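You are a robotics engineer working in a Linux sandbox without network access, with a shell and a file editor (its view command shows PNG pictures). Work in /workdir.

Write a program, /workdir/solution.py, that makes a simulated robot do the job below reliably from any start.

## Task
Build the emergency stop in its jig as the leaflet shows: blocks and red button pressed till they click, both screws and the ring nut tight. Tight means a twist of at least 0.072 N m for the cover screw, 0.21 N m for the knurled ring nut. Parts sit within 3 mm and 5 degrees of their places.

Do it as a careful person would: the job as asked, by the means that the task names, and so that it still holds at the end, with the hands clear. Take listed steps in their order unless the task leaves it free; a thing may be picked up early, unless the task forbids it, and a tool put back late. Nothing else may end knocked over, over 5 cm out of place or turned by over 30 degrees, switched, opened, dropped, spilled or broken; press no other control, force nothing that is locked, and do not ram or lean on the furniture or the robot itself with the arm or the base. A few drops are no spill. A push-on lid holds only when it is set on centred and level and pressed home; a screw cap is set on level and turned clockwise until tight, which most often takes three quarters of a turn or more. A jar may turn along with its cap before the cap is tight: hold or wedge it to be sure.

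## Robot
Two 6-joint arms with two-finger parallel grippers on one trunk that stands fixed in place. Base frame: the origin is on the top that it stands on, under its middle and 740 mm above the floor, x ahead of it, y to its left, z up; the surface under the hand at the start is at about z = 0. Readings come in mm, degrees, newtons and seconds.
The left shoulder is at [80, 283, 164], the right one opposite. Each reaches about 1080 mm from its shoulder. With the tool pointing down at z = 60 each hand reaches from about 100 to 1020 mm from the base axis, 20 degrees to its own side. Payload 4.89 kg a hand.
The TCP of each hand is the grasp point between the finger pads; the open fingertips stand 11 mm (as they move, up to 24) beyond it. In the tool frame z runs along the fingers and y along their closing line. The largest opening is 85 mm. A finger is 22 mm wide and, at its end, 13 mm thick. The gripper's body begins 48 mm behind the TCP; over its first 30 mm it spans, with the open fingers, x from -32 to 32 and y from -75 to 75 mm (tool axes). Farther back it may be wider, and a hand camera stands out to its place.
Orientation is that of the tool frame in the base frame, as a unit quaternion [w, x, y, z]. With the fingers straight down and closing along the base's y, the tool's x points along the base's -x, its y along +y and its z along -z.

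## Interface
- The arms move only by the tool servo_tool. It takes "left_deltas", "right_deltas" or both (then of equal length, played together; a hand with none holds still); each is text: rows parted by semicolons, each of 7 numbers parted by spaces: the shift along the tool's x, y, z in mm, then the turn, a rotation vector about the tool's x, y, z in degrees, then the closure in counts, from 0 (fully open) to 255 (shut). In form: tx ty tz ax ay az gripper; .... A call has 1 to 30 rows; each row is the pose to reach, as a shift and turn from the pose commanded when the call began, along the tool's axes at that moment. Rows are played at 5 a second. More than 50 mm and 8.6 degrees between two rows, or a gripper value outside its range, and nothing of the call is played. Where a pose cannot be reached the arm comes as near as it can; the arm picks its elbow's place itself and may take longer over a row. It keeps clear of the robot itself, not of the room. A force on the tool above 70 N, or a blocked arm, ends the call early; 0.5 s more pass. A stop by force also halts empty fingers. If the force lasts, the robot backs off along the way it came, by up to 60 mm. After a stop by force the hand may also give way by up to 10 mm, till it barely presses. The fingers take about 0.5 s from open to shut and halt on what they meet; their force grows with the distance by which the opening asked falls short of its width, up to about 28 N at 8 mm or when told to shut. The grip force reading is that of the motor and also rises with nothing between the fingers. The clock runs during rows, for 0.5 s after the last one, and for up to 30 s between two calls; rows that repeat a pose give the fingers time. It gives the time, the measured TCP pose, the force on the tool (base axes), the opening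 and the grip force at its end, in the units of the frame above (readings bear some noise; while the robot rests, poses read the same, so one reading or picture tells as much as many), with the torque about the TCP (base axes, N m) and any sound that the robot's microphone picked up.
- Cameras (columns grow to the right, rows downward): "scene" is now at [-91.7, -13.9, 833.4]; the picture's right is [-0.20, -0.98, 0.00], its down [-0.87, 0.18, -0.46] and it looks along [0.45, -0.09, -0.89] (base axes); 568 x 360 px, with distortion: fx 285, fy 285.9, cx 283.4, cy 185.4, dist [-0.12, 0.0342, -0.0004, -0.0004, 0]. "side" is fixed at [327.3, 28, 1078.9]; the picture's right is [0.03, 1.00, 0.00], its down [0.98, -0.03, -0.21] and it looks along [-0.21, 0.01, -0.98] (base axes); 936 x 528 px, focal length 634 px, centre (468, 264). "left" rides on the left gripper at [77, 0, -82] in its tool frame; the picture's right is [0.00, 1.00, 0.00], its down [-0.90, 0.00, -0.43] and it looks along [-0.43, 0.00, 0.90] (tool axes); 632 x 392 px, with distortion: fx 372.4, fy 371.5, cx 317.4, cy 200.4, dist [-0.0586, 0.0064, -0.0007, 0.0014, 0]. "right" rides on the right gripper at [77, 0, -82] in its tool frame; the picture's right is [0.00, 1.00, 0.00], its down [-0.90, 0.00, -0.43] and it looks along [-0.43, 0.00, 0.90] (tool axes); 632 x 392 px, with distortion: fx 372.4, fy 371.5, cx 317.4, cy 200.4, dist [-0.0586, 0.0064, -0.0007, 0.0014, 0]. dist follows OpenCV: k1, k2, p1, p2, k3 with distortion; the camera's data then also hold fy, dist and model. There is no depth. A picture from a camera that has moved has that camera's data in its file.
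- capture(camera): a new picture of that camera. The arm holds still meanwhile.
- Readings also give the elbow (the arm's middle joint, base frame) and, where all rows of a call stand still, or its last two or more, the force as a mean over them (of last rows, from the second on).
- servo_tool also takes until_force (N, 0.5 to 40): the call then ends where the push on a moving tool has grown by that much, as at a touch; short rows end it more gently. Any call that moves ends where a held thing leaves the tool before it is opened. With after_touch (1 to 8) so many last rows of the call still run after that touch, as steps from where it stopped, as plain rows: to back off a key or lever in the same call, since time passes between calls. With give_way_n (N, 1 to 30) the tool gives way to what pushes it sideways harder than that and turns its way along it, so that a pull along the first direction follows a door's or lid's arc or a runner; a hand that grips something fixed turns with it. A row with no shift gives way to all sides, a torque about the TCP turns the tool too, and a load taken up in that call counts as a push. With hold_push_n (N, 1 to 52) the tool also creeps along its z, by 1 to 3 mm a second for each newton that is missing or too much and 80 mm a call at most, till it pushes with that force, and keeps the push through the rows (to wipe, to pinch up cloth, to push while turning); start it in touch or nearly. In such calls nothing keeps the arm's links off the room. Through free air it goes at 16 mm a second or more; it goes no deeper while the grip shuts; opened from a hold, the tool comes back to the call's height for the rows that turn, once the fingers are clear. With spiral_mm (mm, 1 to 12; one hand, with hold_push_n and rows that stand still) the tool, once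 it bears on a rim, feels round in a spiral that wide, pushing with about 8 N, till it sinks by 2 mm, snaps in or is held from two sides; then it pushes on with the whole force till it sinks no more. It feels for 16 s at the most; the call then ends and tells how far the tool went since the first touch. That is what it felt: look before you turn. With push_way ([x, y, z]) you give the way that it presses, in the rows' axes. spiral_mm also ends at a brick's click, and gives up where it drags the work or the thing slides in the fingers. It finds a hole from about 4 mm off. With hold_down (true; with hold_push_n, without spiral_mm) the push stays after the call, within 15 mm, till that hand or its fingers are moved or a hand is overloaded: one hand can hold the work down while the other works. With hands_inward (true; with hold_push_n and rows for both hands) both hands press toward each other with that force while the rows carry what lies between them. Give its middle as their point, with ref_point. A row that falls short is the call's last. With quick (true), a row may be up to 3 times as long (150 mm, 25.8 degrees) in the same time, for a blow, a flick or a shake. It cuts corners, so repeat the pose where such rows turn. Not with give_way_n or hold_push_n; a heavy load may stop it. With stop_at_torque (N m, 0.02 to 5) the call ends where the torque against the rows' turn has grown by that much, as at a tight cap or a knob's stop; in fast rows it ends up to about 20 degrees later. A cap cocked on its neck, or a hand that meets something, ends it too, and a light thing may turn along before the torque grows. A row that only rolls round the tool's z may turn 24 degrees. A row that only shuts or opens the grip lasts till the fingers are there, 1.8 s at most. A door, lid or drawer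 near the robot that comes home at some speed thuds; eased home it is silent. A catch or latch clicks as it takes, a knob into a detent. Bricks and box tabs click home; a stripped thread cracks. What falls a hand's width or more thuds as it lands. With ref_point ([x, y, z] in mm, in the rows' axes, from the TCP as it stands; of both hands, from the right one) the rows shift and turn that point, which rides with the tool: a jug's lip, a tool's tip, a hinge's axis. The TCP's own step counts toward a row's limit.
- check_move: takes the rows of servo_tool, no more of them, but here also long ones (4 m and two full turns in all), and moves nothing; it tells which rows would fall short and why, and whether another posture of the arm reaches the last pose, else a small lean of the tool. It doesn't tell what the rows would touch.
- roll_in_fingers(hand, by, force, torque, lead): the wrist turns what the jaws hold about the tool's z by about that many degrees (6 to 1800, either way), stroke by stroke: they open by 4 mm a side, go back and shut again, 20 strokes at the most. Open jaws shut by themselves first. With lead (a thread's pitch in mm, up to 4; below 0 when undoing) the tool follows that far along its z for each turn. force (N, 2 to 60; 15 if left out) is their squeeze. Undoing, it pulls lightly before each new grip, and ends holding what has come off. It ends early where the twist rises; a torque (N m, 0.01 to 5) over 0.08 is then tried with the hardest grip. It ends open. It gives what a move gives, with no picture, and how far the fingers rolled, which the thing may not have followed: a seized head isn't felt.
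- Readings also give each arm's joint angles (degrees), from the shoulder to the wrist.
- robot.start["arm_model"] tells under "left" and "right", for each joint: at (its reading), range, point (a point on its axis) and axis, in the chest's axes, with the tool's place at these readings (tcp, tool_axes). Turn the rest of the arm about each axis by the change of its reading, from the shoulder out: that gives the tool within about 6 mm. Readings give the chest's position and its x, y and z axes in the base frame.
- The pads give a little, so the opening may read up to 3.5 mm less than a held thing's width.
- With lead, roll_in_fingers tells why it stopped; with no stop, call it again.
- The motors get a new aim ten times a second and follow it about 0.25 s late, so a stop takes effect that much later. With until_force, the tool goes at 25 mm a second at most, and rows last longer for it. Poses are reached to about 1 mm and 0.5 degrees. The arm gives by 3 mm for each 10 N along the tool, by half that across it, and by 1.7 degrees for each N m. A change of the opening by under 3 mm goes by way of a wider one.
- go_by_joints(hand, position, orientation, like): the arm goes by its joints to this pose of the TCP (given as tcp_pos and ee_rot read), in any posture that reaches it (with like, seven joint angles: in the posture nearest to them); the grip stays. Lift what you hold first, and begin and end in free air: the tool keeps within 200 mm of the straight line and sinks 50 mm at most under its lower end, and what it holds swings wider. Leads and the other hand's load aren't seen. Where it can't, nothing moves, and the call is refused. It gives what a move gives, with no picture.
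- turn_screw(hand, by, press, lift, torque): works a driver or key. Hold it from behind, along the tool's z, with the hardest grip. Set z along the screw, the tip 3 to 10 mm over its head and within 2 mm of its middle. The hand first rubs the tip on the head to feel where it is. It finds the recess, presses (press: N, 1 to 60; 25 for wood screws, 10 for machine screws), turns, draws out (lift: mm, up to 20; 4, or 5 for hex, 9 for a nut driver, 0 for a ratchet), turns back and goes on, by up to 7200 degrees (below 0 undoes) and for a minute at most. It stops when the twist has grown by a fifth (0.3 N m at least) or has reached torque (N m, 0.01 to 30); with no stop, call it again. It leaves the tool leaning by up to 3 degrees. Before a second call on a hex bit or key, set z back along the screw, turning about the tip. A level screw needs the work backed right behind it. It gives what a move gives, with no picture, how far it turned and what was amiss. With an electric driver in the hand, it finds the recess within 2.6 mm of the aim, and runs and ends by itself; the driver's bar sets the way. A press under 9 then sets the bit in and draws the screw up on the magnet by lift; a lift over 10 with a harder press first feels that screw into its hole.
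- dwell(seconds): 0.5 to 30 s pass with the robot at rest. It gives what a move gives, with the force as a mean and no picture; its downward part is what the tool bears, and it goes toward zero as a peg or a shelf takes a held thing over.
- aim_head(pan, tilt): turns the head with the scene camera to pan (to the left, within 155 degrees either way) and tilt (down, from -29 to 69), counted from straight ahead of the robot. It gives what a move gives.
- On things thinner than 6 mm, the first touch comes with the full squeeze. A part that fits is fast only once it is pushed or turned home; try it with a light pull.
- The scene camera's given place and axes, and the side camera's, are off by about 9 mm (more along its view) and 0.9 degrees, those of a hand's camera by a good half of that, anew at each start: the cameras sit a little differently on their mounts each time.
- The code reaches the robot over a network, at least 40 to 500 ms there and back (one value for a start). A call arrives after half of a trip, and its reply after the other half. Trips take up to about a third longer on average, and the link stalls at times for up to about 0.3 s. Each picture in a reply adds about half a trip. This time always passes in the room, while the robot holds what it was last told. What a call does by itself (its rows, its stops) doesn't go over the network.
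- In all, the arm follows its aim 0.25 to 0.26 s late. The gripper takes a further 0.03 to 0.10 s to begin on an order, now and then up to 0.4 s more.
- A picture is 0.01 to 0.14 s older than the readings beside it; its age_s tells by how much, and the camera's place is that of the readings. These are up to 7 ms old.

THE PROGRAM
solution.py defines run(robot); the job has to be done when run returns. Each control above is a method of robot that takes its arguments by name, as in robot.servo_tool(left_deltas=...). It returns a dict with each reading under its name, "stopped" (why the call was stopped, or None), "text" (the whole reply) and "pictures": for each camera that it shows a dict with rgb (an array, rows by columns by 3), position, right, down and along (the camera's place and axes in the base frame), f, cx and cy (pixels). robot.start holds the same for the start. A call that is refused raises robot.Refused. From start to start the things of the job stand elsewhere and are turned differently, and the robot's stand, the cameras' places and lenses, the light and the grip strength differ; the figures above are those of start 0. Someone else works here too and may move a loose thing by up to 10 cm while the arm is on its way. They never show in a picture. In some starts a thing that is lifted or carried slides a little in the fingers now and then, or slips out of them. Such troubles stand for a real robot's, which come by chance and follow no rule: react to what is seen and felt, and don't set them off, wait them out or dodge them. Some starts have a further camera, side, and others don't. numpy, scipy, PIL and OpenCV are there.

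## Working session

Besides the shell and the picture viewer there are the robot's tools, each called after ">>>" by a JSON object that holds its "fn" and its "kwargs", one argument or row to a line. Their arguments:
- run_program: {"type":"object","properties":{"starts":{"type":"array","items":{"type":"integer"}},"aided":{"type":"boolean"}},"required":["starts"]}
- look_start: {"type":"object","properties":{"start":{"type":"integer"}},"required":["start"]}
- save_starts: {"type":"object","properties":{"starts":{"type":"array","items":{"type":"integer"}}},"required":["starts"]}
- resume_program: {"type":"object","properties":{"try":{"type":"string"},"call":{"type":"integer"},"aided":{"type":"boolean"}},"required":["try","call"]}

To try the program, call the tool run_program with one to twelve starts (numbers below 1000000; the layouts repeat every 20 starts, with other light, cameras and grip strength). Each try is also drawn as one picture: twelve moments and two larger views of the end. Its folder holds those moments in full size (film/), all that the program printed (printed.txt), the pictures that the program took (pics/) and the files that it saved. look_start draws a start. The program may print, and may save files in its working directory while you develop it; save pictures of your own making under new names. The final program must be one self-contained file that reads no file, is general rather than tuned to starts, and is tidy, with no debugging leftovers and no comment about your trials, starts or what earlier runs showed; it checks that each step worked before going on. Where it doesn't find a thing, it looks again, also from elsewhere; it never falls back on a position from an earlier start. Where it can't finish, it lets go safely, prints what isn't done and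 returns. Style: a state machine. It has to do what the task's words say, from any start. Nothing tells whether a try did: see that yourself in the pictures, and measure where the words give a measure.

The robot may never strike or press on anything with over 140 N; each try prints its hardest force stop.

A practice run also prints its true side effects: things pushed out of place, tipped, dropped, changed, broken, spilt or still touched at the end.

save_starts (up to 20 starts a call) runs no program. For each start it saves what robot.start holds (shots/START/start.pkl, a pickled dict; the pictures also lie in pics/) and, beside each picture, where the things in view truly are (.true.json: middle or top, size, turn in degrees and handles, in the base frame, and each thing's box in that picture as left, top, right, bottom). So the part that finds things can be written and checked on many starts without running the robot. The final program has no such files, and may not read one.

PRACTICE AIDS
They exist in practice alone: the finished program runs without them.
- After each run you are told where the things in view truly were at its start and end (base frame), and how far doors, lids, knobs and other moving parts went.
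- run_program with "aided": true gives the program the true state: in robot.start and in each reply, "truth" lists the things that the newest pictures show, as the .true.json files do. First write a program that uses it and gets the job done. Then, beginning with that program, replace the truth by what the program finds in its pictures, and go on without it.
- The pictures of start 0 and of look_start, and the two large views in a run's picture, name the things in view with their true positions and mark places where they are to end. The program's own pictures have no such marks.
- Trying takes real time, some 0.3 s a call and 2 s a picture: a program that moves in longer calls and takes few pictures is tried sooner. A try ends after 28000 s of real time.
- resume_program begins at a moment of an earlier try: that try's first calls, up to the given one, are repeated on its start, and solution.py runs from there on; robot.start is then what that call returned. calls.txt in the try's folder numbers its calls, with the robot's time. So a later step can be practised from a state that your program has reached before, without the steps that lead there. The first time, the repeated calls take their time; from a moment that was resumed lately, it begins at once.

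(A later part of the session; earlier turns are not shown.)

```bash
cd /workdir && cat src/j_job.py dev/harness.py
```

```text
# --------------------------------------------------------------------- job

class Step(Enum):
    SURVEY = "finding the jig"
    CALIBRATE = "calibrating the hand cameras"
    INVENTORY = "finding the parts"
    FIRST_CONTACT = "the first contact block"
    SECOND_CONTACT = "the second contact block"
    TERMINAL = "the terminal block"
    COVER = "the cover"
    FIRST_SCREW = "setting in the first screw"
    RUN_FIRST_SCREW = "running the first screw down"
    SECOND_SCREW = "setting in the second screw"
    RUN_SECOND_SCREW = "running the second screw down"
    TIGHTEN_FIRST_SCREW = "tightening the first screw"
    TIGHTEN_SECOND_SCREW = "tightening the second screw"
    RETURN_DRIVER = "putting the screwdriver back"
    RING = "the legend ring"
    NUT = "setting on the ring nut"
    TIGHTEN_NUT = "tightening the ring nut"
    BUTTON = "the red button"
    INSPECT = "the last look at the switch"
    DONE = "done"


PARTS = {   # name: (shape, seat)
    "first contact block": (CONTACT, Seat(upright(9, 0, 10, 90), rim=6, hover=52, push=12, clicks=True)),
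    "second contact block": (CONTACT, Seat(upright(-9, 0, 10, 90), rim=6, hover=52, push=12, clicks=True)),
    "terminal block": (TERMINAL, Seat(upright(31, 0, 10, 90), rim=6, hover=52, push=12, clicks=True)),
    "cover": (COVER, Seat(upright(z=30), rim=4, hover=40, push=10)),
    "first screw": (SCREW, Seat(upright(49, 0, 24), rim=40, hover=54, push=3, thread=10, slack=8)),
    "second screw": (SCREW, Seat(upright(-49, 0, 24), rim=40, hover=54, push=3, thread=10, slack=8)),
    "legend ring": (RING, Seat(upright(z=64), rim=16, hover=32, push=4)),
    "ring nut": (NUT, Seat(upright(z=68), rim=12, hover=28, push=5, thread=4.5)),
    "red button": (BUTTON, Seat(upright(z=67.5), rim=12.5, hover=28, push=16, clicks=True)),
}
ATTEMPTS = 4
FINGER_TWIST, NUT_TWIST = 0.07, 0.32
RUN_DOWN = 2070.0       # so far the fingers turn a screw; then its head is too low for them


class Job:
    """The state machine: a step that fails is tried again after the hands have been made safe."""

    def __init__(self, robot):
        self.jig, self.case = Thing("jig", JIG), Thing("case", CASE)
        self.tray, self.driver = Thing("tray", TRAY), Thing("screwdriver", DRIVER)
        self.parts = {name: Thing(name, shape) for name, (shape, _) in PARTS.items()}
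        self.rig = Rig(robot, [self.jig, self.case, self.tray, self.driver, *self.parts.values()])
        self.scout = Scout(self.rig)
        self.hands = Hands(self.rig, self.scout, self.case)
        self.screwdriver, self.views = None, []
        self.step = Step.SURVEY
        self.actions = {
            Step.SURVEY: (self.survey,),
            Step.CALIBRATE: (self.calibrate,),
            Step.INVENTORY: (self.inventory,),
            Step.FIRST_CONTACT: (self.fit, "first contact block"),
            Step.SECOND_CONTACT: (self.fit, "second contact block"),
            Step.TERMINAL: (self.fit, "terminal block"),
            Step.COVER: (self.fit, "cover"),
            Step.FIRST_SCREW: (self.fit, "first screw"),
            Step.RUN_FIRST_SCREW: (self.run_down, "first screw"),
            Step.SECOND_SCREW: (self.fit, "second screw"),
            Step.RUN_SECOND_SCREW: (self.run_down, "second screw"),
            Step.TIGHTEN_FIRST_SCREW: (self.tighten_screw, "first screw"),
            Step.TIGHTEN_SECOND_SCREW: (self.tighten_screw, "second screw"),
            Step.RETURN_DRIVER: (self.return_driver,),
            Step.RING: (self.fit, "legend ring"),
            Step.NUT: (self.fit, "ring nut"),
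            Step.TIGHTEN_NUT: (self.tighten_nut,),
            Step.BUTTON: (self.fit, "red button"),
            Step.INSPECT: (self.inspect,),
        }

    def act(self):
        """Does the work of the present step."""
        action, *arguments = self.actions[self.step]
        action(*arguments)

    def run(self):
        steps, failures = list(Step), Counter()
        while self.step is not Step.DONE and failures[self.step] < ATTEMPTS:
            try:
                self.act()
            except Failed as failure:
                print(f"Trouble with {self.step.value}: {failure}")
                failures[self.step] += 1
                self.make_safe()
                if isinstance(failure, Missing):
                    failure.part.lose(failure.part.middle)
                    self.step = next(s for s, a in self.actions.items() if a == (self.fit, failure.part.name))
            else:
                self.step = steps[steps.index(self.step) + 1]
        self.withdraw()
        if self.step is Step.DONE:
            print("The emergency stop is built.")
        else:
            print("Not done: " + ", ".join(step.value for step in steps[steps.index(self.step):-1]) + ".")

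    def make_safe(self):
        """Empties the hands: what they hold goes back to where it was taken."""
        for arm in self.rig.arms.values():
            try:
                if arm.load and arm.load.thing is self.driver:
                    self.screwdriver.put_back()
                elif arm.load:
                    self.hands.put_away(arm)
            except Failed as failure:
                print(f"Trouble with emptying the {arm.hand} hand: {failure}")

    def withdraw(self):
        """Lets go of everything and takes the hands up, clear of the work."""
        for arm in self.rig.arms.values():
            try:
                if arm.load:
                    arm.touch(arm.aim.at_height(0))
                    self.hands.let_go(arm)
                arm.opening = max(arm.opening, 30.0)
                if arm.aim.p[2] < 250:
                    arm.go(arm.aim.at_height(250))
            except Failed as failure:
                print(f"Trouble with withdrawing the {arm.hand} hand: {failure}")

    # The steps.

    def survey(self):
        for arm in self.rig.arms.values():
            arm.line(arm.aim.at_height(430), 40)
        self.views = []
        for view in self.scout.overviews():
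            self.views.append(view)
            if len(self.views) >= 4 and self.scout.spot(self.views, self.jig) and self.place_leaflet(15.0):
                self.rig.floor, self.jig.doubt = 70.0, 15.0
                return
        raise Failed("the jig or the leaflet is nowhere to be seen")

    def place_leaflet(self, doubt):
        pose = find_leaflet(self.views, self.jig)
        if pose is not None:
            back = pose.turned(180 * UP, pose.apply(LEAFLET.solids[0].z1 * UP))
            self.rig.things[:] = [t for t in self.rig.things if t.shape is not LEAFLET]
            self.rig.things += [Thing("leaflet", LEAFLET, side, doubt=doubt) for side in (pose, back)]
        return pose is not None

    def calibrate(self):
        (self.jig.pose, ways), (_, others) = [self.scout.calibrate(arm, self.jig) for arm in self.rig.arms.values()]
        (one, _), (other, _) = max(zip(ways, others), key=lambda pair: pair[0][1] + pair[1][1])
        self.case.pose = one.turned(wrap(other.yaw - one.yaw) / 2 * UP).shifted((other.p - one.p) / 2)
        self.jig.doubt = 0.0

    def inventory(self):
        self.place_leaflet(5.0)
        things = [t for t in (self.tray, self.driver, *self.parts.values()) if t.shape is not SCREW]
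        for thing in things:
            if thing.pose is None:
                self.scout.spot(self.views, thing)
        for thing in things:
            if thing.pose is None:
                self.scout.locate(thing)
        screws = [t for t in self.parts.values() if t.shape is SCREW]
        for view in self.scout.closeups(self.tray.middle):
            if all([screw.pose is not None or self.scout.spot([view], screw, self.tray.middle) for screw in screws]):
                break
        self.rig.floor, self.views = 0.0, []

    def fit(self, name):
        """Takes a part, sets it into its place and lets go."""
        part, seat = self.parts[name], PARTS[name][1]
        if part.fitted:
            return self.check_seated(name)
        if part.pose is None:
            self.scout.locate(part)
        yaws = range(0, 360, int(part.shape.period) or 30)
        seats = [(self.case.pose @ seat.pose @ upright(yaw=yaw), 0.0) for yaw in yaws]
        if not part.shape.period and not seat.thread:       # lettering keeps its direction if it can
            seats = [(q, 60.0) for q, _ in seats] + [(Pose(seats[0][0].p, turn(part.pose.yaw * UP)), 0.0)]
        arm = self.hands.fetch(part, ending_at([(q.raised(seat.thread + 1), c) for q, c in seats], seat.thread > 0))
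        yaw = (self.case.pose.inv() @ arm.load.end @ arm.load.pose).yaw - seat.pose.yaw
        self.hands.insert(arm, seat, seat.pose @ upright(yaw=yaw - wrap(yaw, 180) if part.shape.period else yaw))
        try:
            self.hands.let_go(arm)
        finally:
            part.pose, part.doubt, part.fitted = self.case.pose @ seat.pose, 0.0, True
        if not seat.thread:
            self.check_seated(name, arm)

    def check_seated(self, name, arm=None):
        """Looks whether a part stands at the height of its seat."""
        part = self.parts[name]
        covers = [self.case] + [t for t in self.parts.values() if t.fitted and t is not part]
        for view in itertools.chain([arm.look()] if arm else [], self.scout.closeups(part.middle, (170, 220))):
            height, agreement = fit_height(view, part.shape, part.pose, covers)
            if agreement > 0.45 and abs(height) < 2:
                return
        raise Failed(f"the {name} is not seen in its seat")

    def run_down(self, name):
        screw = self.parts[name]
        self.hands.screw_down(screw, screw.pose.apply(66 * UP), 9, 0.8, RUN_DOWN, FINGER_TWIST)

    def tighten_screw(self, name):
        heads = {n: seat.pose.apply(44 * UP) for n, (shape, seat) in PARTS.items() if shape is SCREW}
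        if self.screwdriver is None:
            self.screwdriver = Screwdriver(self.hands, self.driver, self.case.pose.apply(list(heads.values())))
        self.screwdriver.tighten(heads[name])

    def return_driver(self):
        self.screwdriver.put_back()

    def tighten_nut(self):
        nut = self.parts["ring nut"]
        if not self.hands.screw_down(nut, nut.pose.apply(29 * UP), 32, 1.5, 6 * 360, NUT_TWIST):
            raise Failed("the ring nut does not get tight")

    def inspect(self):
        for name in ("cover", "red button"):
            self.check_seated(name)


def run(robot):
    Job(robot).run()


# ---- development harness
import pickle,time,traceback,os,sys
np.set_printoptions(precision=1,suppress=True,linewidth=200)
LOG=open('log.txt','w'); T0=time.time(); N=[0]; PIC=[0]; JOB=[None]; TRUTH={}
def log(*a):
    import builtins; builtins.print(*a,file=LOG,flush=True)
_print=print
def print(*a): _print(*a); log('PRINT',*a)
def tyaw(q): return round(bearing((turn(-swing(-UP,q.R[:,2]))@q.R@DOWNWARD)[:,0]))
def extra(o):
    skip=('left_','right_','chest','head','t:','left joints','right joints','taken','truth')
    return ' | '.join(l[:260] for l in o['text'].split('\n') if l and not l.startswith(skip))
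_call=Rig.call
def call(self,control,**kw):
    N[0]+=1
    try: o=_call(self,control,**kw)
    except Blocked as e: log('  REFUSED',e,kw); raise
    h=kw.get('hand') or kw.get('camera') or next((h for h in SIDE if h+'_deltas' in kw),None)
    if control=='capture':
        PIC[0]+=1; a=self.arms[h]
        pickle.dump(dict(hand=h,picture=o['pictures'][h],truth=o.get('truth'),mount=(a.mount.p,a.mount.R),load=a.load and (a.load.thing.name,a.load.pose.p,a.load.pose.R),readings={k:v for k,v in self.readings.items() if k not in('pictures','truth','arm_model')}),open(f'p{PIC[0]:03d}.pkl','wb'))
        TRUTH['now']=o.get('truth') or []
        log(f'  #{N[0]} pic p{PIC[0]:03d} {h}')
    elif h:
        a=self.arms[h]; q=a.pose; opt={k:v for k,v in kw.items() if not k.endswith('deltas') and k not in('hand','push_way')}
        log(f"  #{N[0]} t{o['t']:.0f} {control[:5]} {h[0]} n{kw.get(h+'_deltas','').count(';')+1} {q.p} y{tyaw(q)} l{lean_of(q):.1f} F{a.force} w{a.width} g{a.read('gripper_force'):.0f}",opt or '',extra(o))
    return o
Rig.call=call
NAMES={'contact':'contact block','terminal':'terminal block','cover':'switch cover','screw ':'cover screw','ring nut':'nut','legend':'legend','button':'button','screwdriver':'driver'}
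def truth_of(name,near):
    key=next((v for k,v in NAMES.items() if k in name+' '),name)
    C=[t for t in TRUTH.get('now',[]) if key in t['name'] and not(key=='screw' and 'driver' in t['name'])]
    if not C: return ''
    t=min(C,key=lambda t:norm(np.array(t['centre'])-near)); return f"TRUE {np.array(t['centre'])} y{t['yaw']} t{t.get('tilt')} err {near-np.array(t['centre'])}"
def wrapfn(owner,name,after):
    f=getattr(owner,name) if owner else globals()[name]
    def g(*a,**k):
        r=f(*a,**k); after(r,*a,**k); return r
    if owner: setattr(owner,name,g)
    else: globals()[name]=g
def _spot(r,self,views,thing,near=None): log(' spot',thing.name,r and (thing.middle,round(thing.pose.yaw),round(thing.pose.tilt)))
wrapfn(Scout,'spot',_spot)
def _finds(r,self,views,thing,near=None):
    if near is None or r==[] and False: log('  finds',thing.name,[(round(f.overlap,2),round(f.agreement,2)) for f in r[:3]])
wrapfn(Scout,'finds',_finds)
def _conf(r,self,view,thing): log(' confirm',thing.name,thing.pose and f'{thing.middle} y{thing.pose.yaw:.1f} t{thing.pose.tilt:.0f} {truth_of(thing.name,thing.middle)}')
wrapfn(Scout,'confirm',_conf)
wrapfn(Scout,'examine',lambda r,self,thing: log(' examine',thing.name,thing.pose and f'{thing.middle} y{thing.pose.yaw:.1f} t{thing.pose.tilt:.0f} {truth_of(thing.name,thing.middle)}'))
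wrapfn(Scout,'neighbour_moved',lambda r,*a: r and log(' NEIGHBOUR MOVED'))
def _held(r,view,shape,pose,search):
    t=view.arm.load.thing; w=view.tool@r[0]
    log(f' held {t.name} d{r[0].apply(shape.middle)-pose.apply(shape.middle)} rot{rotvec_of(r[0].R@pose.R.T)} a{r[1]:.2f} at{r[0].p} tilt {w.tilt:.1f}',truth_of(t.name,w.apply(shape.middle)))
wrapfn(None,'fit_held',_held)
wrapfn(None,'fit_height',lambda r,*a: log(f' height {r[0]:.1f} a{r[1]:.2f}'))
wrapfn(Hands,'line_up',lambda r,self,arm,*a: log(" case",np.round(r.p-self.case.pose.p,2).tolist(),round(r.yaw-self.case.pose.yaw,2)))
def _grip(g,arms,thing,*a): log(' grip',thing.name,g and f'{g.arm.hand} y{tyaw(g.tool)} l{lean_of(g.tool):.0f} w{g.width} o{g.opening} c{g.cost:.0f} end {g.end.p} y{tyaw(g.end)} l{lean_of(g.end):.0f}')
wrapfn(None,'choose_grip',_grip)
wrapfn(Screwdriver,'effort',lambda r,self,arm: log(f' twist {r[0]:.3f} wt {r[1]:.1f} tip {arm.load.pose.p}',[t['yaw'] for t in self.rig.readings.get('truth',[]) if 'cover screw' in t['name']]))
wrapfn(Scout,'calibrate',lambda r,self,arm,jig: log(' calib',arm.hand,arm.mount.p,r[0].p,[(round(q.yaw,1),round(a,2)) for q,a in r[1]]))
_succeeds=succeeds
def succeeds(move,*a):
    try: move(*a)
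    except Blocked as e: log('  blocked:',e); return False
    return True
SHAPES=dict(JIG=JIG,CASE=CASE,TRAY=TRAY,CONTACT=CONTACT,TERMINAL=TERMINAL,COVER=COVER,SCREW=SCREW,RING=RING,NUT=NUT,BUTTON=BUTTON,DRIVER=DRIVER,LEAFLET=LEAFLET)
CLASSES=[Pose,Solid,Shape,Thing,View,Load,Arm,Rig,Scout,Hands,Screwdriver,Job]
class Pk(pickle.Pickler):
    def persistent_id(s,o):
        for k,v in SHAPES.items():
            if o is v: return k
        for c in CLASSES:
            if o is c: return c.__name__
        if isinstance(o,type(JOB[0].act)): return repr(o.__name__)
        if isinstance(o,Step): return 'Step.'+o.name
        if o is JOB[0].rig.robot: return 'robot'
def load_job(f,robot):
    class U(pickle.Unpickler):
        def persistent_load(s,k): return robot if k=='robot' else eval(k)
    return U(open(f,'rb')).load()
_act=Job.act
def act(self):
    log(f"STEP {self.step.name} call {N[0]} t{self.rig.readings['t']:.0f} real {time.time()-T0:.0f}")
    if self.step.name==globals().get('STOP_AT'): raise SystemExit
    if not self.views:
        r=self.rig.readings; self.rig.readings={k:v for k,v in r.items() if k!='pictures'}
        Pk(open(f'job_{N[0]:04d}_{self.step.name}.pkl','wb')).dump(self)
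    _act(self)
Job.act=act
def run(robot):
    if globals().get('RESUME'):
        job=load_job(RESUME,robot); job.rig.readings.update(robot.start); job.actions={k:(getattr(job,a[0]),*a[1:]) for k,a in job.actions.items()}; [a.take_aim() for a in job.rig.arms.values()]; N[0]=int(os.path.basename(RESUME).split('_')[1])
    else: job=Job(robot); pickle.dump(robot.start,open('start.pkl','wb'))
    JOB[0]=job
    try: job.run()
    except SystemExit: pass
    except Exception: log(traceback.format_exc()); _print(traceback.format_exc()[-400:])
    log(f"END call {N[0]} t{job.rig.readings['t']:.0f} real {time.time()-T0:.0f}")
_press=Hands.press_in
def press_in(self,arm,seat,bottom):
    l=arm.load; goal=self.case.pose@seat.pose; e0=(arm.pose@l.pose).p-goal.p
    r=_press(self,arm,seat,bottom); e=(arm.pose@l.pose).p-goal.p
    log(f' TAP {l.thing.name} {r} from {e0} to {e} tool{arm.pose.R.T@(e*(1-UP))}')
    return r
Hands.press_in=press_in
```

```bash
cd /workdir && cat src/g_scout.py src/b_shapes.py
```

```text
# ----------------------------------------------------------------- looking

OVERVIEWS = ((230, 190, 180), (230, 190, 0), (200, 300, 90), (330, 120, -90), (150, 120, 135), (380, 260, -135))
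CALIBRATION_VIEWS = ((210, 0), (250, 60), (200, -30), (260, -70), (190, 25), (230, -10), (280, 40), (220, 50))


class Scout:
    """Finds the things on the bench with the hands' cameras."""

    def __init__(self, rig):
        self.rig = rig
        self.mistakes = []      # finds that did not hold, as things

    def free_arms(self):
        return [arm for arm in self.rig.arms.values() if not arm.load]

    @staticmethod
    def look_from(arm, pose):
        """The view from this pose, as a list that is empty if the arm cannot get there."""
        arm.opening = 85.0
        return [arm.look()] if succeeds(arm.travel, pose) else []

    def overviews(self):
        """Views of the bench from high up, each from another place."""
        for (x, y, yaw), arm in itertools.product(OVERVIEWS, self.free_arms()):
            side = SIDE[arm.hand]
            yield from self.look_from(arm, pointing_down([x, side * y, 480], side * yaw))

    def closeups(self, point, distances=(210, 300), sides=2):
        """Views of a point from several distances and sides."""
        for distance in distances:
            options = [(arm, pose) for arm in sorted(self.free_arms(), key=lambda a: norm(a.aim.p - point))
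                       for pose in arm.lookouts(point, distance)]
            used = []
            for arm, pose in options:
                if len(used) < sides and all(pose.angle_to(q) > 80 for q in used):
                    used.append(pose)
                    yield from self.look_from(arm, pose)

    def finder(self, view, thing):
        return Finder(view, thing.shape, [t for t in self.rig.standing() if t is not thing])

    def credible(self, thing, finds):
        """Those of the finds that may be the thing, best first."""
        wrong = [t for t in self.mistakes if t.shape is thing.shape]
        finds = [f for f in finds if f.credible(thing.shape) and not any(
            norm(f.pose.apply(t.shape.middle) - t.middle) < 8 and abs(f.pose.R[2] @ t.pose.R[2]) > 0.9 for t in wrong)]
        return sorted(finds, key=lambda f: -f.score)

    def finds(self, views, thing, near=None):
        return self.credible(thing, [find for view in views for find in self.finder(view, thing).finds(near)])

    def disbelieve(self, thing):
        self.mistakes.append(replace(thing))
        thing.pose = None

    def spot(self, views, thing, near=None):
        """Gives the thing the pose of its best find, if there is one."""
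        finds = self.finds(views, thing, near)
        if finds:
            thing.pose, thing.ground, thing.doubt = finds[0].pose, finds[0].ground, 2.0
        return bool(finds)

    def locate(self, thing):
        """Looks for a thing: where it was last, then over the whole bench, then place by place."""
        places = [vec(x, y, 0) for x in (130, 290, 0) for y in (0, -190, 190, -380, 380)]
        for view in itertools.chain(() if thing.trail is None else self.closeups(thing.trail), self.overviews(),
                                    *[self.closeups(place, (280,), 1) for place in places]):
            while self.spot([view], thing):
                if self.examine(thing):
                    return
        self.mistakes = []
        raise Failed(f"the {thing.name} is nowhere to be seen")

    def examine(self, thing):
        """Looks closely from several sides how the thing rests; tells whether it is there."""
        middle, shape = thing.middle, thing.shape
        finders = [self.finder(view, thing) for view in self.closeups(middle, (230,), 3)]
        finds = [find for finder in finders for find in finder.finds(middle, 60) + [finder.again(thing)]]
        finds = [replace(f, pose=f.pose.turned(yaw * UP, f.pose.apply(shape.middle)), likely=min(f.likely, 0))
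                 for f in finds if f.overlap > 0.6 and norm(f.pose.apply(shape.middle) - middle) < 30
                 for yaw in range(0, 360, 90 if shape.period and f.pose.tilt > 5 else 360)]
        finds = self.credible(thing, [seen_by_all(finders, find) for find in finds])
        if finders and not finds:
            self.disbelieve(thing)
            return False
        if finds:
            thing.pose, thing.ground = finds[0].pose, finds[0].ground
        thing.doubt = 1.0
        return True

    def confirm(self, view, thing):
        """Measures a thing in a close view; one that is not there loses its pose."""
        before, middle, finder = thing.pose, thing.middle, self.finder(view, thing)
        finds = self.credible(thing, finder.finds(middle) + [finder.again(thing)])
        if not finds:
            return thing.lose(middle)
        find = max(finds, key=lambda f: f.score + 0.3 * (norm(f.pose.apply(thing.shape.middle) - middle) < 20))
        thing.pose, thing.ground, thing.doubt = likest(find.pose, before, thing.shape), find.ground, 1.0

    def neighbour_moved(self, view, target):
        """Follows the loose things round the target; tells whether one of them has been moved."""
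        moved = False
        for thing in self.rig.standing():
            if thing is not target and thing.loose and norm(thing.middle - target.middle) < 200:
                finds = self.finds([view], thing, thing.middle)
                shifts = [norm(f.pose.apply(thing.shape.middle) - thing.middle) for f in finds]
                if finds and min(shifts) > 15 and finds[0].overlap > 0.8 and finds[0].agreement > 0.7:
                    thing.pose, thing.ground, moved = finds[0].pose, finds[0].ground, True
        return moved

    def calibrate(self, arm, jig):
        """Finds the camera's place on the hand from views of the jig.  Gives the jig's pose and,
        for each way round that the case may lie, its pose and agreement."""
        views, rough = [], []
        for distance, aside in CALIBRATION_VIEWS:
            poses = arm.lookouts(jig.middle, distance, aside)
            poses.sort(key=lambda q: -min([80] + [q.angle_to(view.tool) for view in views]))
            for view in itertools.islice((v for q in poses[:3] for v in self.look_from(arm, q)), 1):
                for find in Finder(view, JIG, []).finds(jig.pose.p, 60)[:1]:
                    views.append(view)
                    rough.append(likest(find.pose, jig.pose, JIG))
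            if len(views) >= 5:
                fits = [calibrate(arm, views, rough, jig.pose, jig.pose.turned(yaw * UP)) for yaw in (0, 180)]
                mount, pose, _, agreements = max(fits, key=lambda fit: fit[3][1].mean())
                if agreements[0].mean() > 0.6 and agreements[1].mean() > 0.7:
                    arm.mount = mount
                    return pose, [(fit[2], fit[3][1].mean()) for fit in fits]
        raise Failed(f"the {arm.hand} camera's views of the jig do not agree")


def likest(pose, other, shape):
    """Among the poses in which the shape looks the same, the one that is turned most like the other."""
    if shape.period == 0 and pose.tilt < 5 and other.tilt < 5:
        return Pose(pose.p, other.R)
    twins = [pose] + [pose @ upright(yaw=180)] * (shape.period == 180)
    return min(twins, key=other.angle_to)


# ------------------------------------------------------------------ shapes

def beads(a, b, radius, count):
    """Spheres along a link; a and b may hold one point for each pose."""
    share = np.linspace(0, 1, count)[:, None]
    a, b = np.asarray(a, float)[..., None, :], np.asarray(b, float)[..., None, :]
    return a + (b - a) * share, np.full(count, float(radius))


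def join(chains):
    return (np.concatenate([c[0] for c in chains], axis=-2),
            np.concatenate([c[1] for c in chains]))


def gap(a, b):
    """Least distance between two sets of spheres, for each pose."""
    squares = ((a[0] ** 2).sum(-1)[..., :, None] + (b[0] ** 2).sum(-1)[..., None, :]
               - 2 * a[0] @ np.swapaxes(b[0], -1, -2))
    return (np.sqrt(np.maximum(squares, 0)) - a[1][:, None] - b[1]).min(axis=(-1, -2))


@dataclass
class Solid:
    """A box (half sizes hx, hy) or, without hy, a cylinder (radius hx) or a cone
    (radius top at its upper end).  With z0 = z1 it is only an outline on a face."""
    z0: float
    z1: float
    hx: float
    hy: float = None
    x: float = 0.0
    y: float = 0.0
    top: float = None
    colour: str = None
    drawn: bool = True
    smooth: bool = False    # it runs into its neighbours without an edge

    @property
    def flat(self):
        return self.z1 == self.z0

    @cached_property
    def middle(self):
        return vec(self.x, self.y, (self.z0 + self.z1) / 2)

    @property
    def radii(self):
        return self.hx, self.hx if self.top is None else self.top

    @cached_property
    def half(self):
        wide = max(self.radii)
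        return vec(wide, wide if self.hy is None else self.hy, (self.z1 - self.z0) / 2)

    @cached_property
    def corners(self):
        if self.hy is not None:
            return self.middle + self.half * np.array(list(itertools.product((-1, 1), repeat=3)))
        ring = np.array([toward(a) for a in range(0, 360, 20)])
        return np.vstack([vec(self.x, self.y, z) + r * ring for z, r in zip((self.z0, self.z1), self.radii)])

    def edges(self, eye):
        """Points on the edges and outlines as seen from eye, and the edges' directions."""
        lines, points, along = [], [np.zeros((0, 3))], [np.zeros((0, 3))]
        levels = [self.z1] if self.flat else [self.z0, self.z1]
        if self.hy is not None:
            signs = np.array([(1, 1), (-1, 1), (-1, -1), (1, -1)])
            ring = [[vec(self.x + sx * self.hx, self.y + sy * self.hy, z) for sx, sy in signs] for z in levels]
            lines += [(level[i - 1], level[i]) for level in ring for i in range(4)]
            lines += [] if self.flat else list(zip(*ring))
        else:
            for z, r in () if self.smooth else zip(levels, self.radii):
                out = np.array([toward(a) for a in np.arange(0, 360, 360 / int(np.clip(2 * r, 12, 32)))])
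                points.append(vec(self.x, self.y, z) + r * out)
                along.append(np.cross(UP, out))
            if not self.flat:
                (r0, r1), sight = self.radii, eye - self.middle
                ratio = (r0 + (r1 - r0) * (eye[2] - self.z0) / (self.z1 - self.z0)) / max(norm(sight[:2]), 1e-6)
                for side in (1, -1) if abs(ratio) < 0.95 else ():
                    out = toward(bearing(sight) + side * math.degrees(math.acos(ratio)))
                    lines.append((vec(self.x, self.y, self.z0) + r0 * out, vec(self.x, self.y, self.z1) + r1 * out))
        for a, b in lines:
            length = norm(b - a)
            count, trim = int(np.clip(length / 3, 2, 14)), np.clip(2.0 / length, 0.06, 0.3)
            points.append(a + (b - a) * np.linspace(trim, 1 - trim, count)[:, None])
            along.append(np.tile((b - a) / length, (count, 1)))
        return np.vstack(points), np.vstack(along)

    def hides(self, points, eye):
        """Whether the solid stands between each point and the eye."""
        start, way, half = points - self.middle, eye - points, self.half - 0.5
        way = np.where(np.abs(way) < 1e-6, 1e-6, way)
        enter, leave = (-np.sign(way) * half - start) / way, (np.sign(way) * half - start) / way
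        if self.hy is None:
            a, b = (way[:, :2] ** 2).sum(1), (way[:, :2] * start[:, :2]).sum(1)
            root = np.sqrt(np.maximum(b * b - a * ((start[:, :2] ** 2).sum(1) - (min(self.radii) - 0.5) ** 2), 0))
            enter[:, :2], leave[:, :2] = ((-b - root) / a)[:, None], ((-b + root) / a)[:, None]
        return np.maximum(enter.max(1), 0) < leave.min(1)

    def gap(self, centres, radii):
        """Least distance to spheres given in the solid's own frame, for each pose."""
        q = np.abs(centres - self.middle)
        if self.hy is None:
            d = np.stack([norm(q[..., :2]) - self.half[0], q[..., 2] - self.half[2]], axis=-1)
        else:
            d = q - self.half
        return (norm(np.maximum(d, 0)) + np.minimum(d.max(-1), 0) - radii).min(-1)

    def spheres(self):
        radius = max(self.half.min(), 7.0)
        spans = [np.linspace(-1, 1, math.ceil(h / radius * 1.3)) * (h - radius) if h > radius else [0.0]
                 for h in self.half]
        centres = self.middle + np.array(list(itertools.product(*spans)))
        return centres, np.full(len(centres), radius * 1.15)


@dataclass(eq=False)
class Shape:
    """Solids in a frame whose z is up when the thing stands as it is built in."""
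    colour: str
    solids: list
    period: float = 180.0     # it looks the same after this turn about z; 0 if round

    @property
    def bodies(self):
        return [s for s in self.solids if not s.flat]

    @cached_property
    def corners(self):
        return np.vstack([s.corners for s in self.bodies])

    @cached_property
    def middle(self):
        return (self.corners.min(0) + self.corners.max(0)) / 2

    @cached_property
    def spheres(self):
        return join([s.spheres() for s in self.bodies])

    def edges(self, eye):
        """The edge points that the shape itself does not hide, and their directions."""
        points, along = map(np.vstack, zip(*[s.edges(eye) for s in self.solids if s.drawn]))
        seen = ~np.any([s.hides(points, eye) for s in self.bodies], axis=0)
        return points[seen], along[seen]

    def carrying(self, other, seat):
        """This shape with another one standing on it, turned by a multiple of 90 degrees."""
        across, added = abs(seat.R[0, 0]) < 0.5, []
        for s in other.solids:
            x, y, z = seat.apply([s.x, s.y, 0])
            s = replace(s, x=x, y=y, z0=s.z0 + z, z1=s.z1 + z)
            added.append(replace(s, hx=s.hy, hy=s.hx) if across and s.hy is not None else s)
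        return Shape(self.colour, self.solids + added, self.period)


def mark(z, hx, hy=None, x=0.0, y=0.0, colour=None):
    return Solid(z, z, hx, hy, x, y, colour=colour)


def lathed(*profile, colour=None):
    """Cones that join the (height, radius) points of a smooth outline."""
    return [Solid(z0, z1, r0, top=r1, colour=colour, smooth=True) for (z0, r0), (z1, r1) in zip(profile, profile[1:])]


BOTH = (1, -1)
JIG = Shape("wood", [Solid(0, 18, 80, 50, colour="wood", drawn=False), mark(18, 80, 50),
                     Solid(18, 30, 57.5, 29.5, colour="grey", drawn=False)]
            + [mark(18, 3.8, x=69 * sx, y=38 * sy) for sx in BOTH for sy in BOTH])
CASE = Shape("grey", [mark(30, 56, 29, colour="grey"), mark(16, 6.4, 19.4, x=31)]
             + [part for s in BOTH for part in (
                 Solid(18, 30, 8, 29, x=48 * s, drawn=False), Solid(18, 30, 40, 3.5, y=25.5 * s, drawn=False),
                 Solid(30, 34, 40, 1.2, y=23.2 * s, drawn=False), mark(30, 2.7, x=49 * s),
                 mark(16, 7.4, 16.4, x=9 * s))], 360)
TRAY = Shape("wood", [Solid(0, 30, 75, 65, colour="wood")])
CONTACT = Shape("red", [Solid(0, 40, 16, 7, colour="red"), Solid(40, 42, 3, 3)]
                + [mark(40, 2.7, x=10 * s, colour="steel") for s in BOTH])
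TERMINAL = Shape("green", [Solid(0, 40, 19, 6, colour="green")]
                 + [mark(40, 2.7, x=x, colour="steel") for x in (-13.5, -4.5, 4.5, 13.5)])
COVER = Shape("grey", [Solid(0, 34, 56, 29, colour="grey"), Solid(34, 50, 10.6, colour="grey"), mark(50, 6.35)]
              + [mark(34, 2.8, x=49 * s) for s in BOTH])
SCREW = Shape("steel", [Solid(0, 1.2, 1.2, drawn=False), Solid(1.2, 40, 2.4, colour="steel"),
                        Solid(40, 44, 4.4, colour="steel")], 0)
RING = Shape("yellow", [Solid(0, 4, 27, colour="yellow"), mark(4, 11.5)], 0)
NUT = Shape("black", [Solid(0, 11, 16, colour="black"), mark(11, 11.4)], 0)
BUTTON = Shape("red", [Solid(0, 13, 6), Solid(13, 24, 10, colour="red"), Solid(24, 32, 20, colour="red"),
                       Solid(32, 36, 20, top=13, colour="red", drawn=False)], 0)
DRIVER = Shape("blue", [Solid(0, 4, 0.8, top=2.8), Solid(99, 104, 10, top=12.8, colour="blue")]
               + lathed((4, 2.9), (99, 2.9)) + lathed((104, 12.8), (124, 12.4), colour="blue")
               + lathed((124, 12.5), (142, 15.5), (190, 16.3)) + lathed((190, 16.3), (203, 12), colour="blue")
               + [mark(14, 2.9), mark(124, 12.6), mark(190, 16.3)], 0)
LEAFLET = Shape("white", [Solid(0, 297, 2, 210, colour="white")], 360)


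@dataclass(eq=False)
class Thing:
    """Something on the bench; pose is None while its place is not known."""
    name: str
    shape: Shape
    pose: Pose = None
    ground: float = 0.0     # the height of what it stands on
    doubt: float = 0.0      # how far off its pose may be
    trail: np.ndarray = None    # where to look for it first
    home: Pose = None       # where it was first picked up
    fitted: bool = False

    @property
    def loose(self):
        return not self.fitted and self.shape not in (JIG, CASE, TRAY, LEAFLET)

    @property
    def lying(self):
        return self.pose.tilt > 20

    @property
    def top(self):
        return self.pose.apply(self.shape.corners)[:, 2].max()

    @property
    def middle(self):
        return self.pose.apply(self.shape.middle)

    def lose(self, trail):
        self.pose, self.trail, self.fitted = None, trail * (1 - UP), False

    def hides(self, points, eye):
        back = self.pose.inv()
        return np.any([s.hides(back.apply(points), back.apply(eye)) for s in self.shape.bodies], axis=0)

    def gap(self, spheres):
        centres = self.pose.inv().apply(spheres[0])
        return np.min([s.gap(centres, spheres[1]) for s in self.shape.bodies], axis=0)
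```

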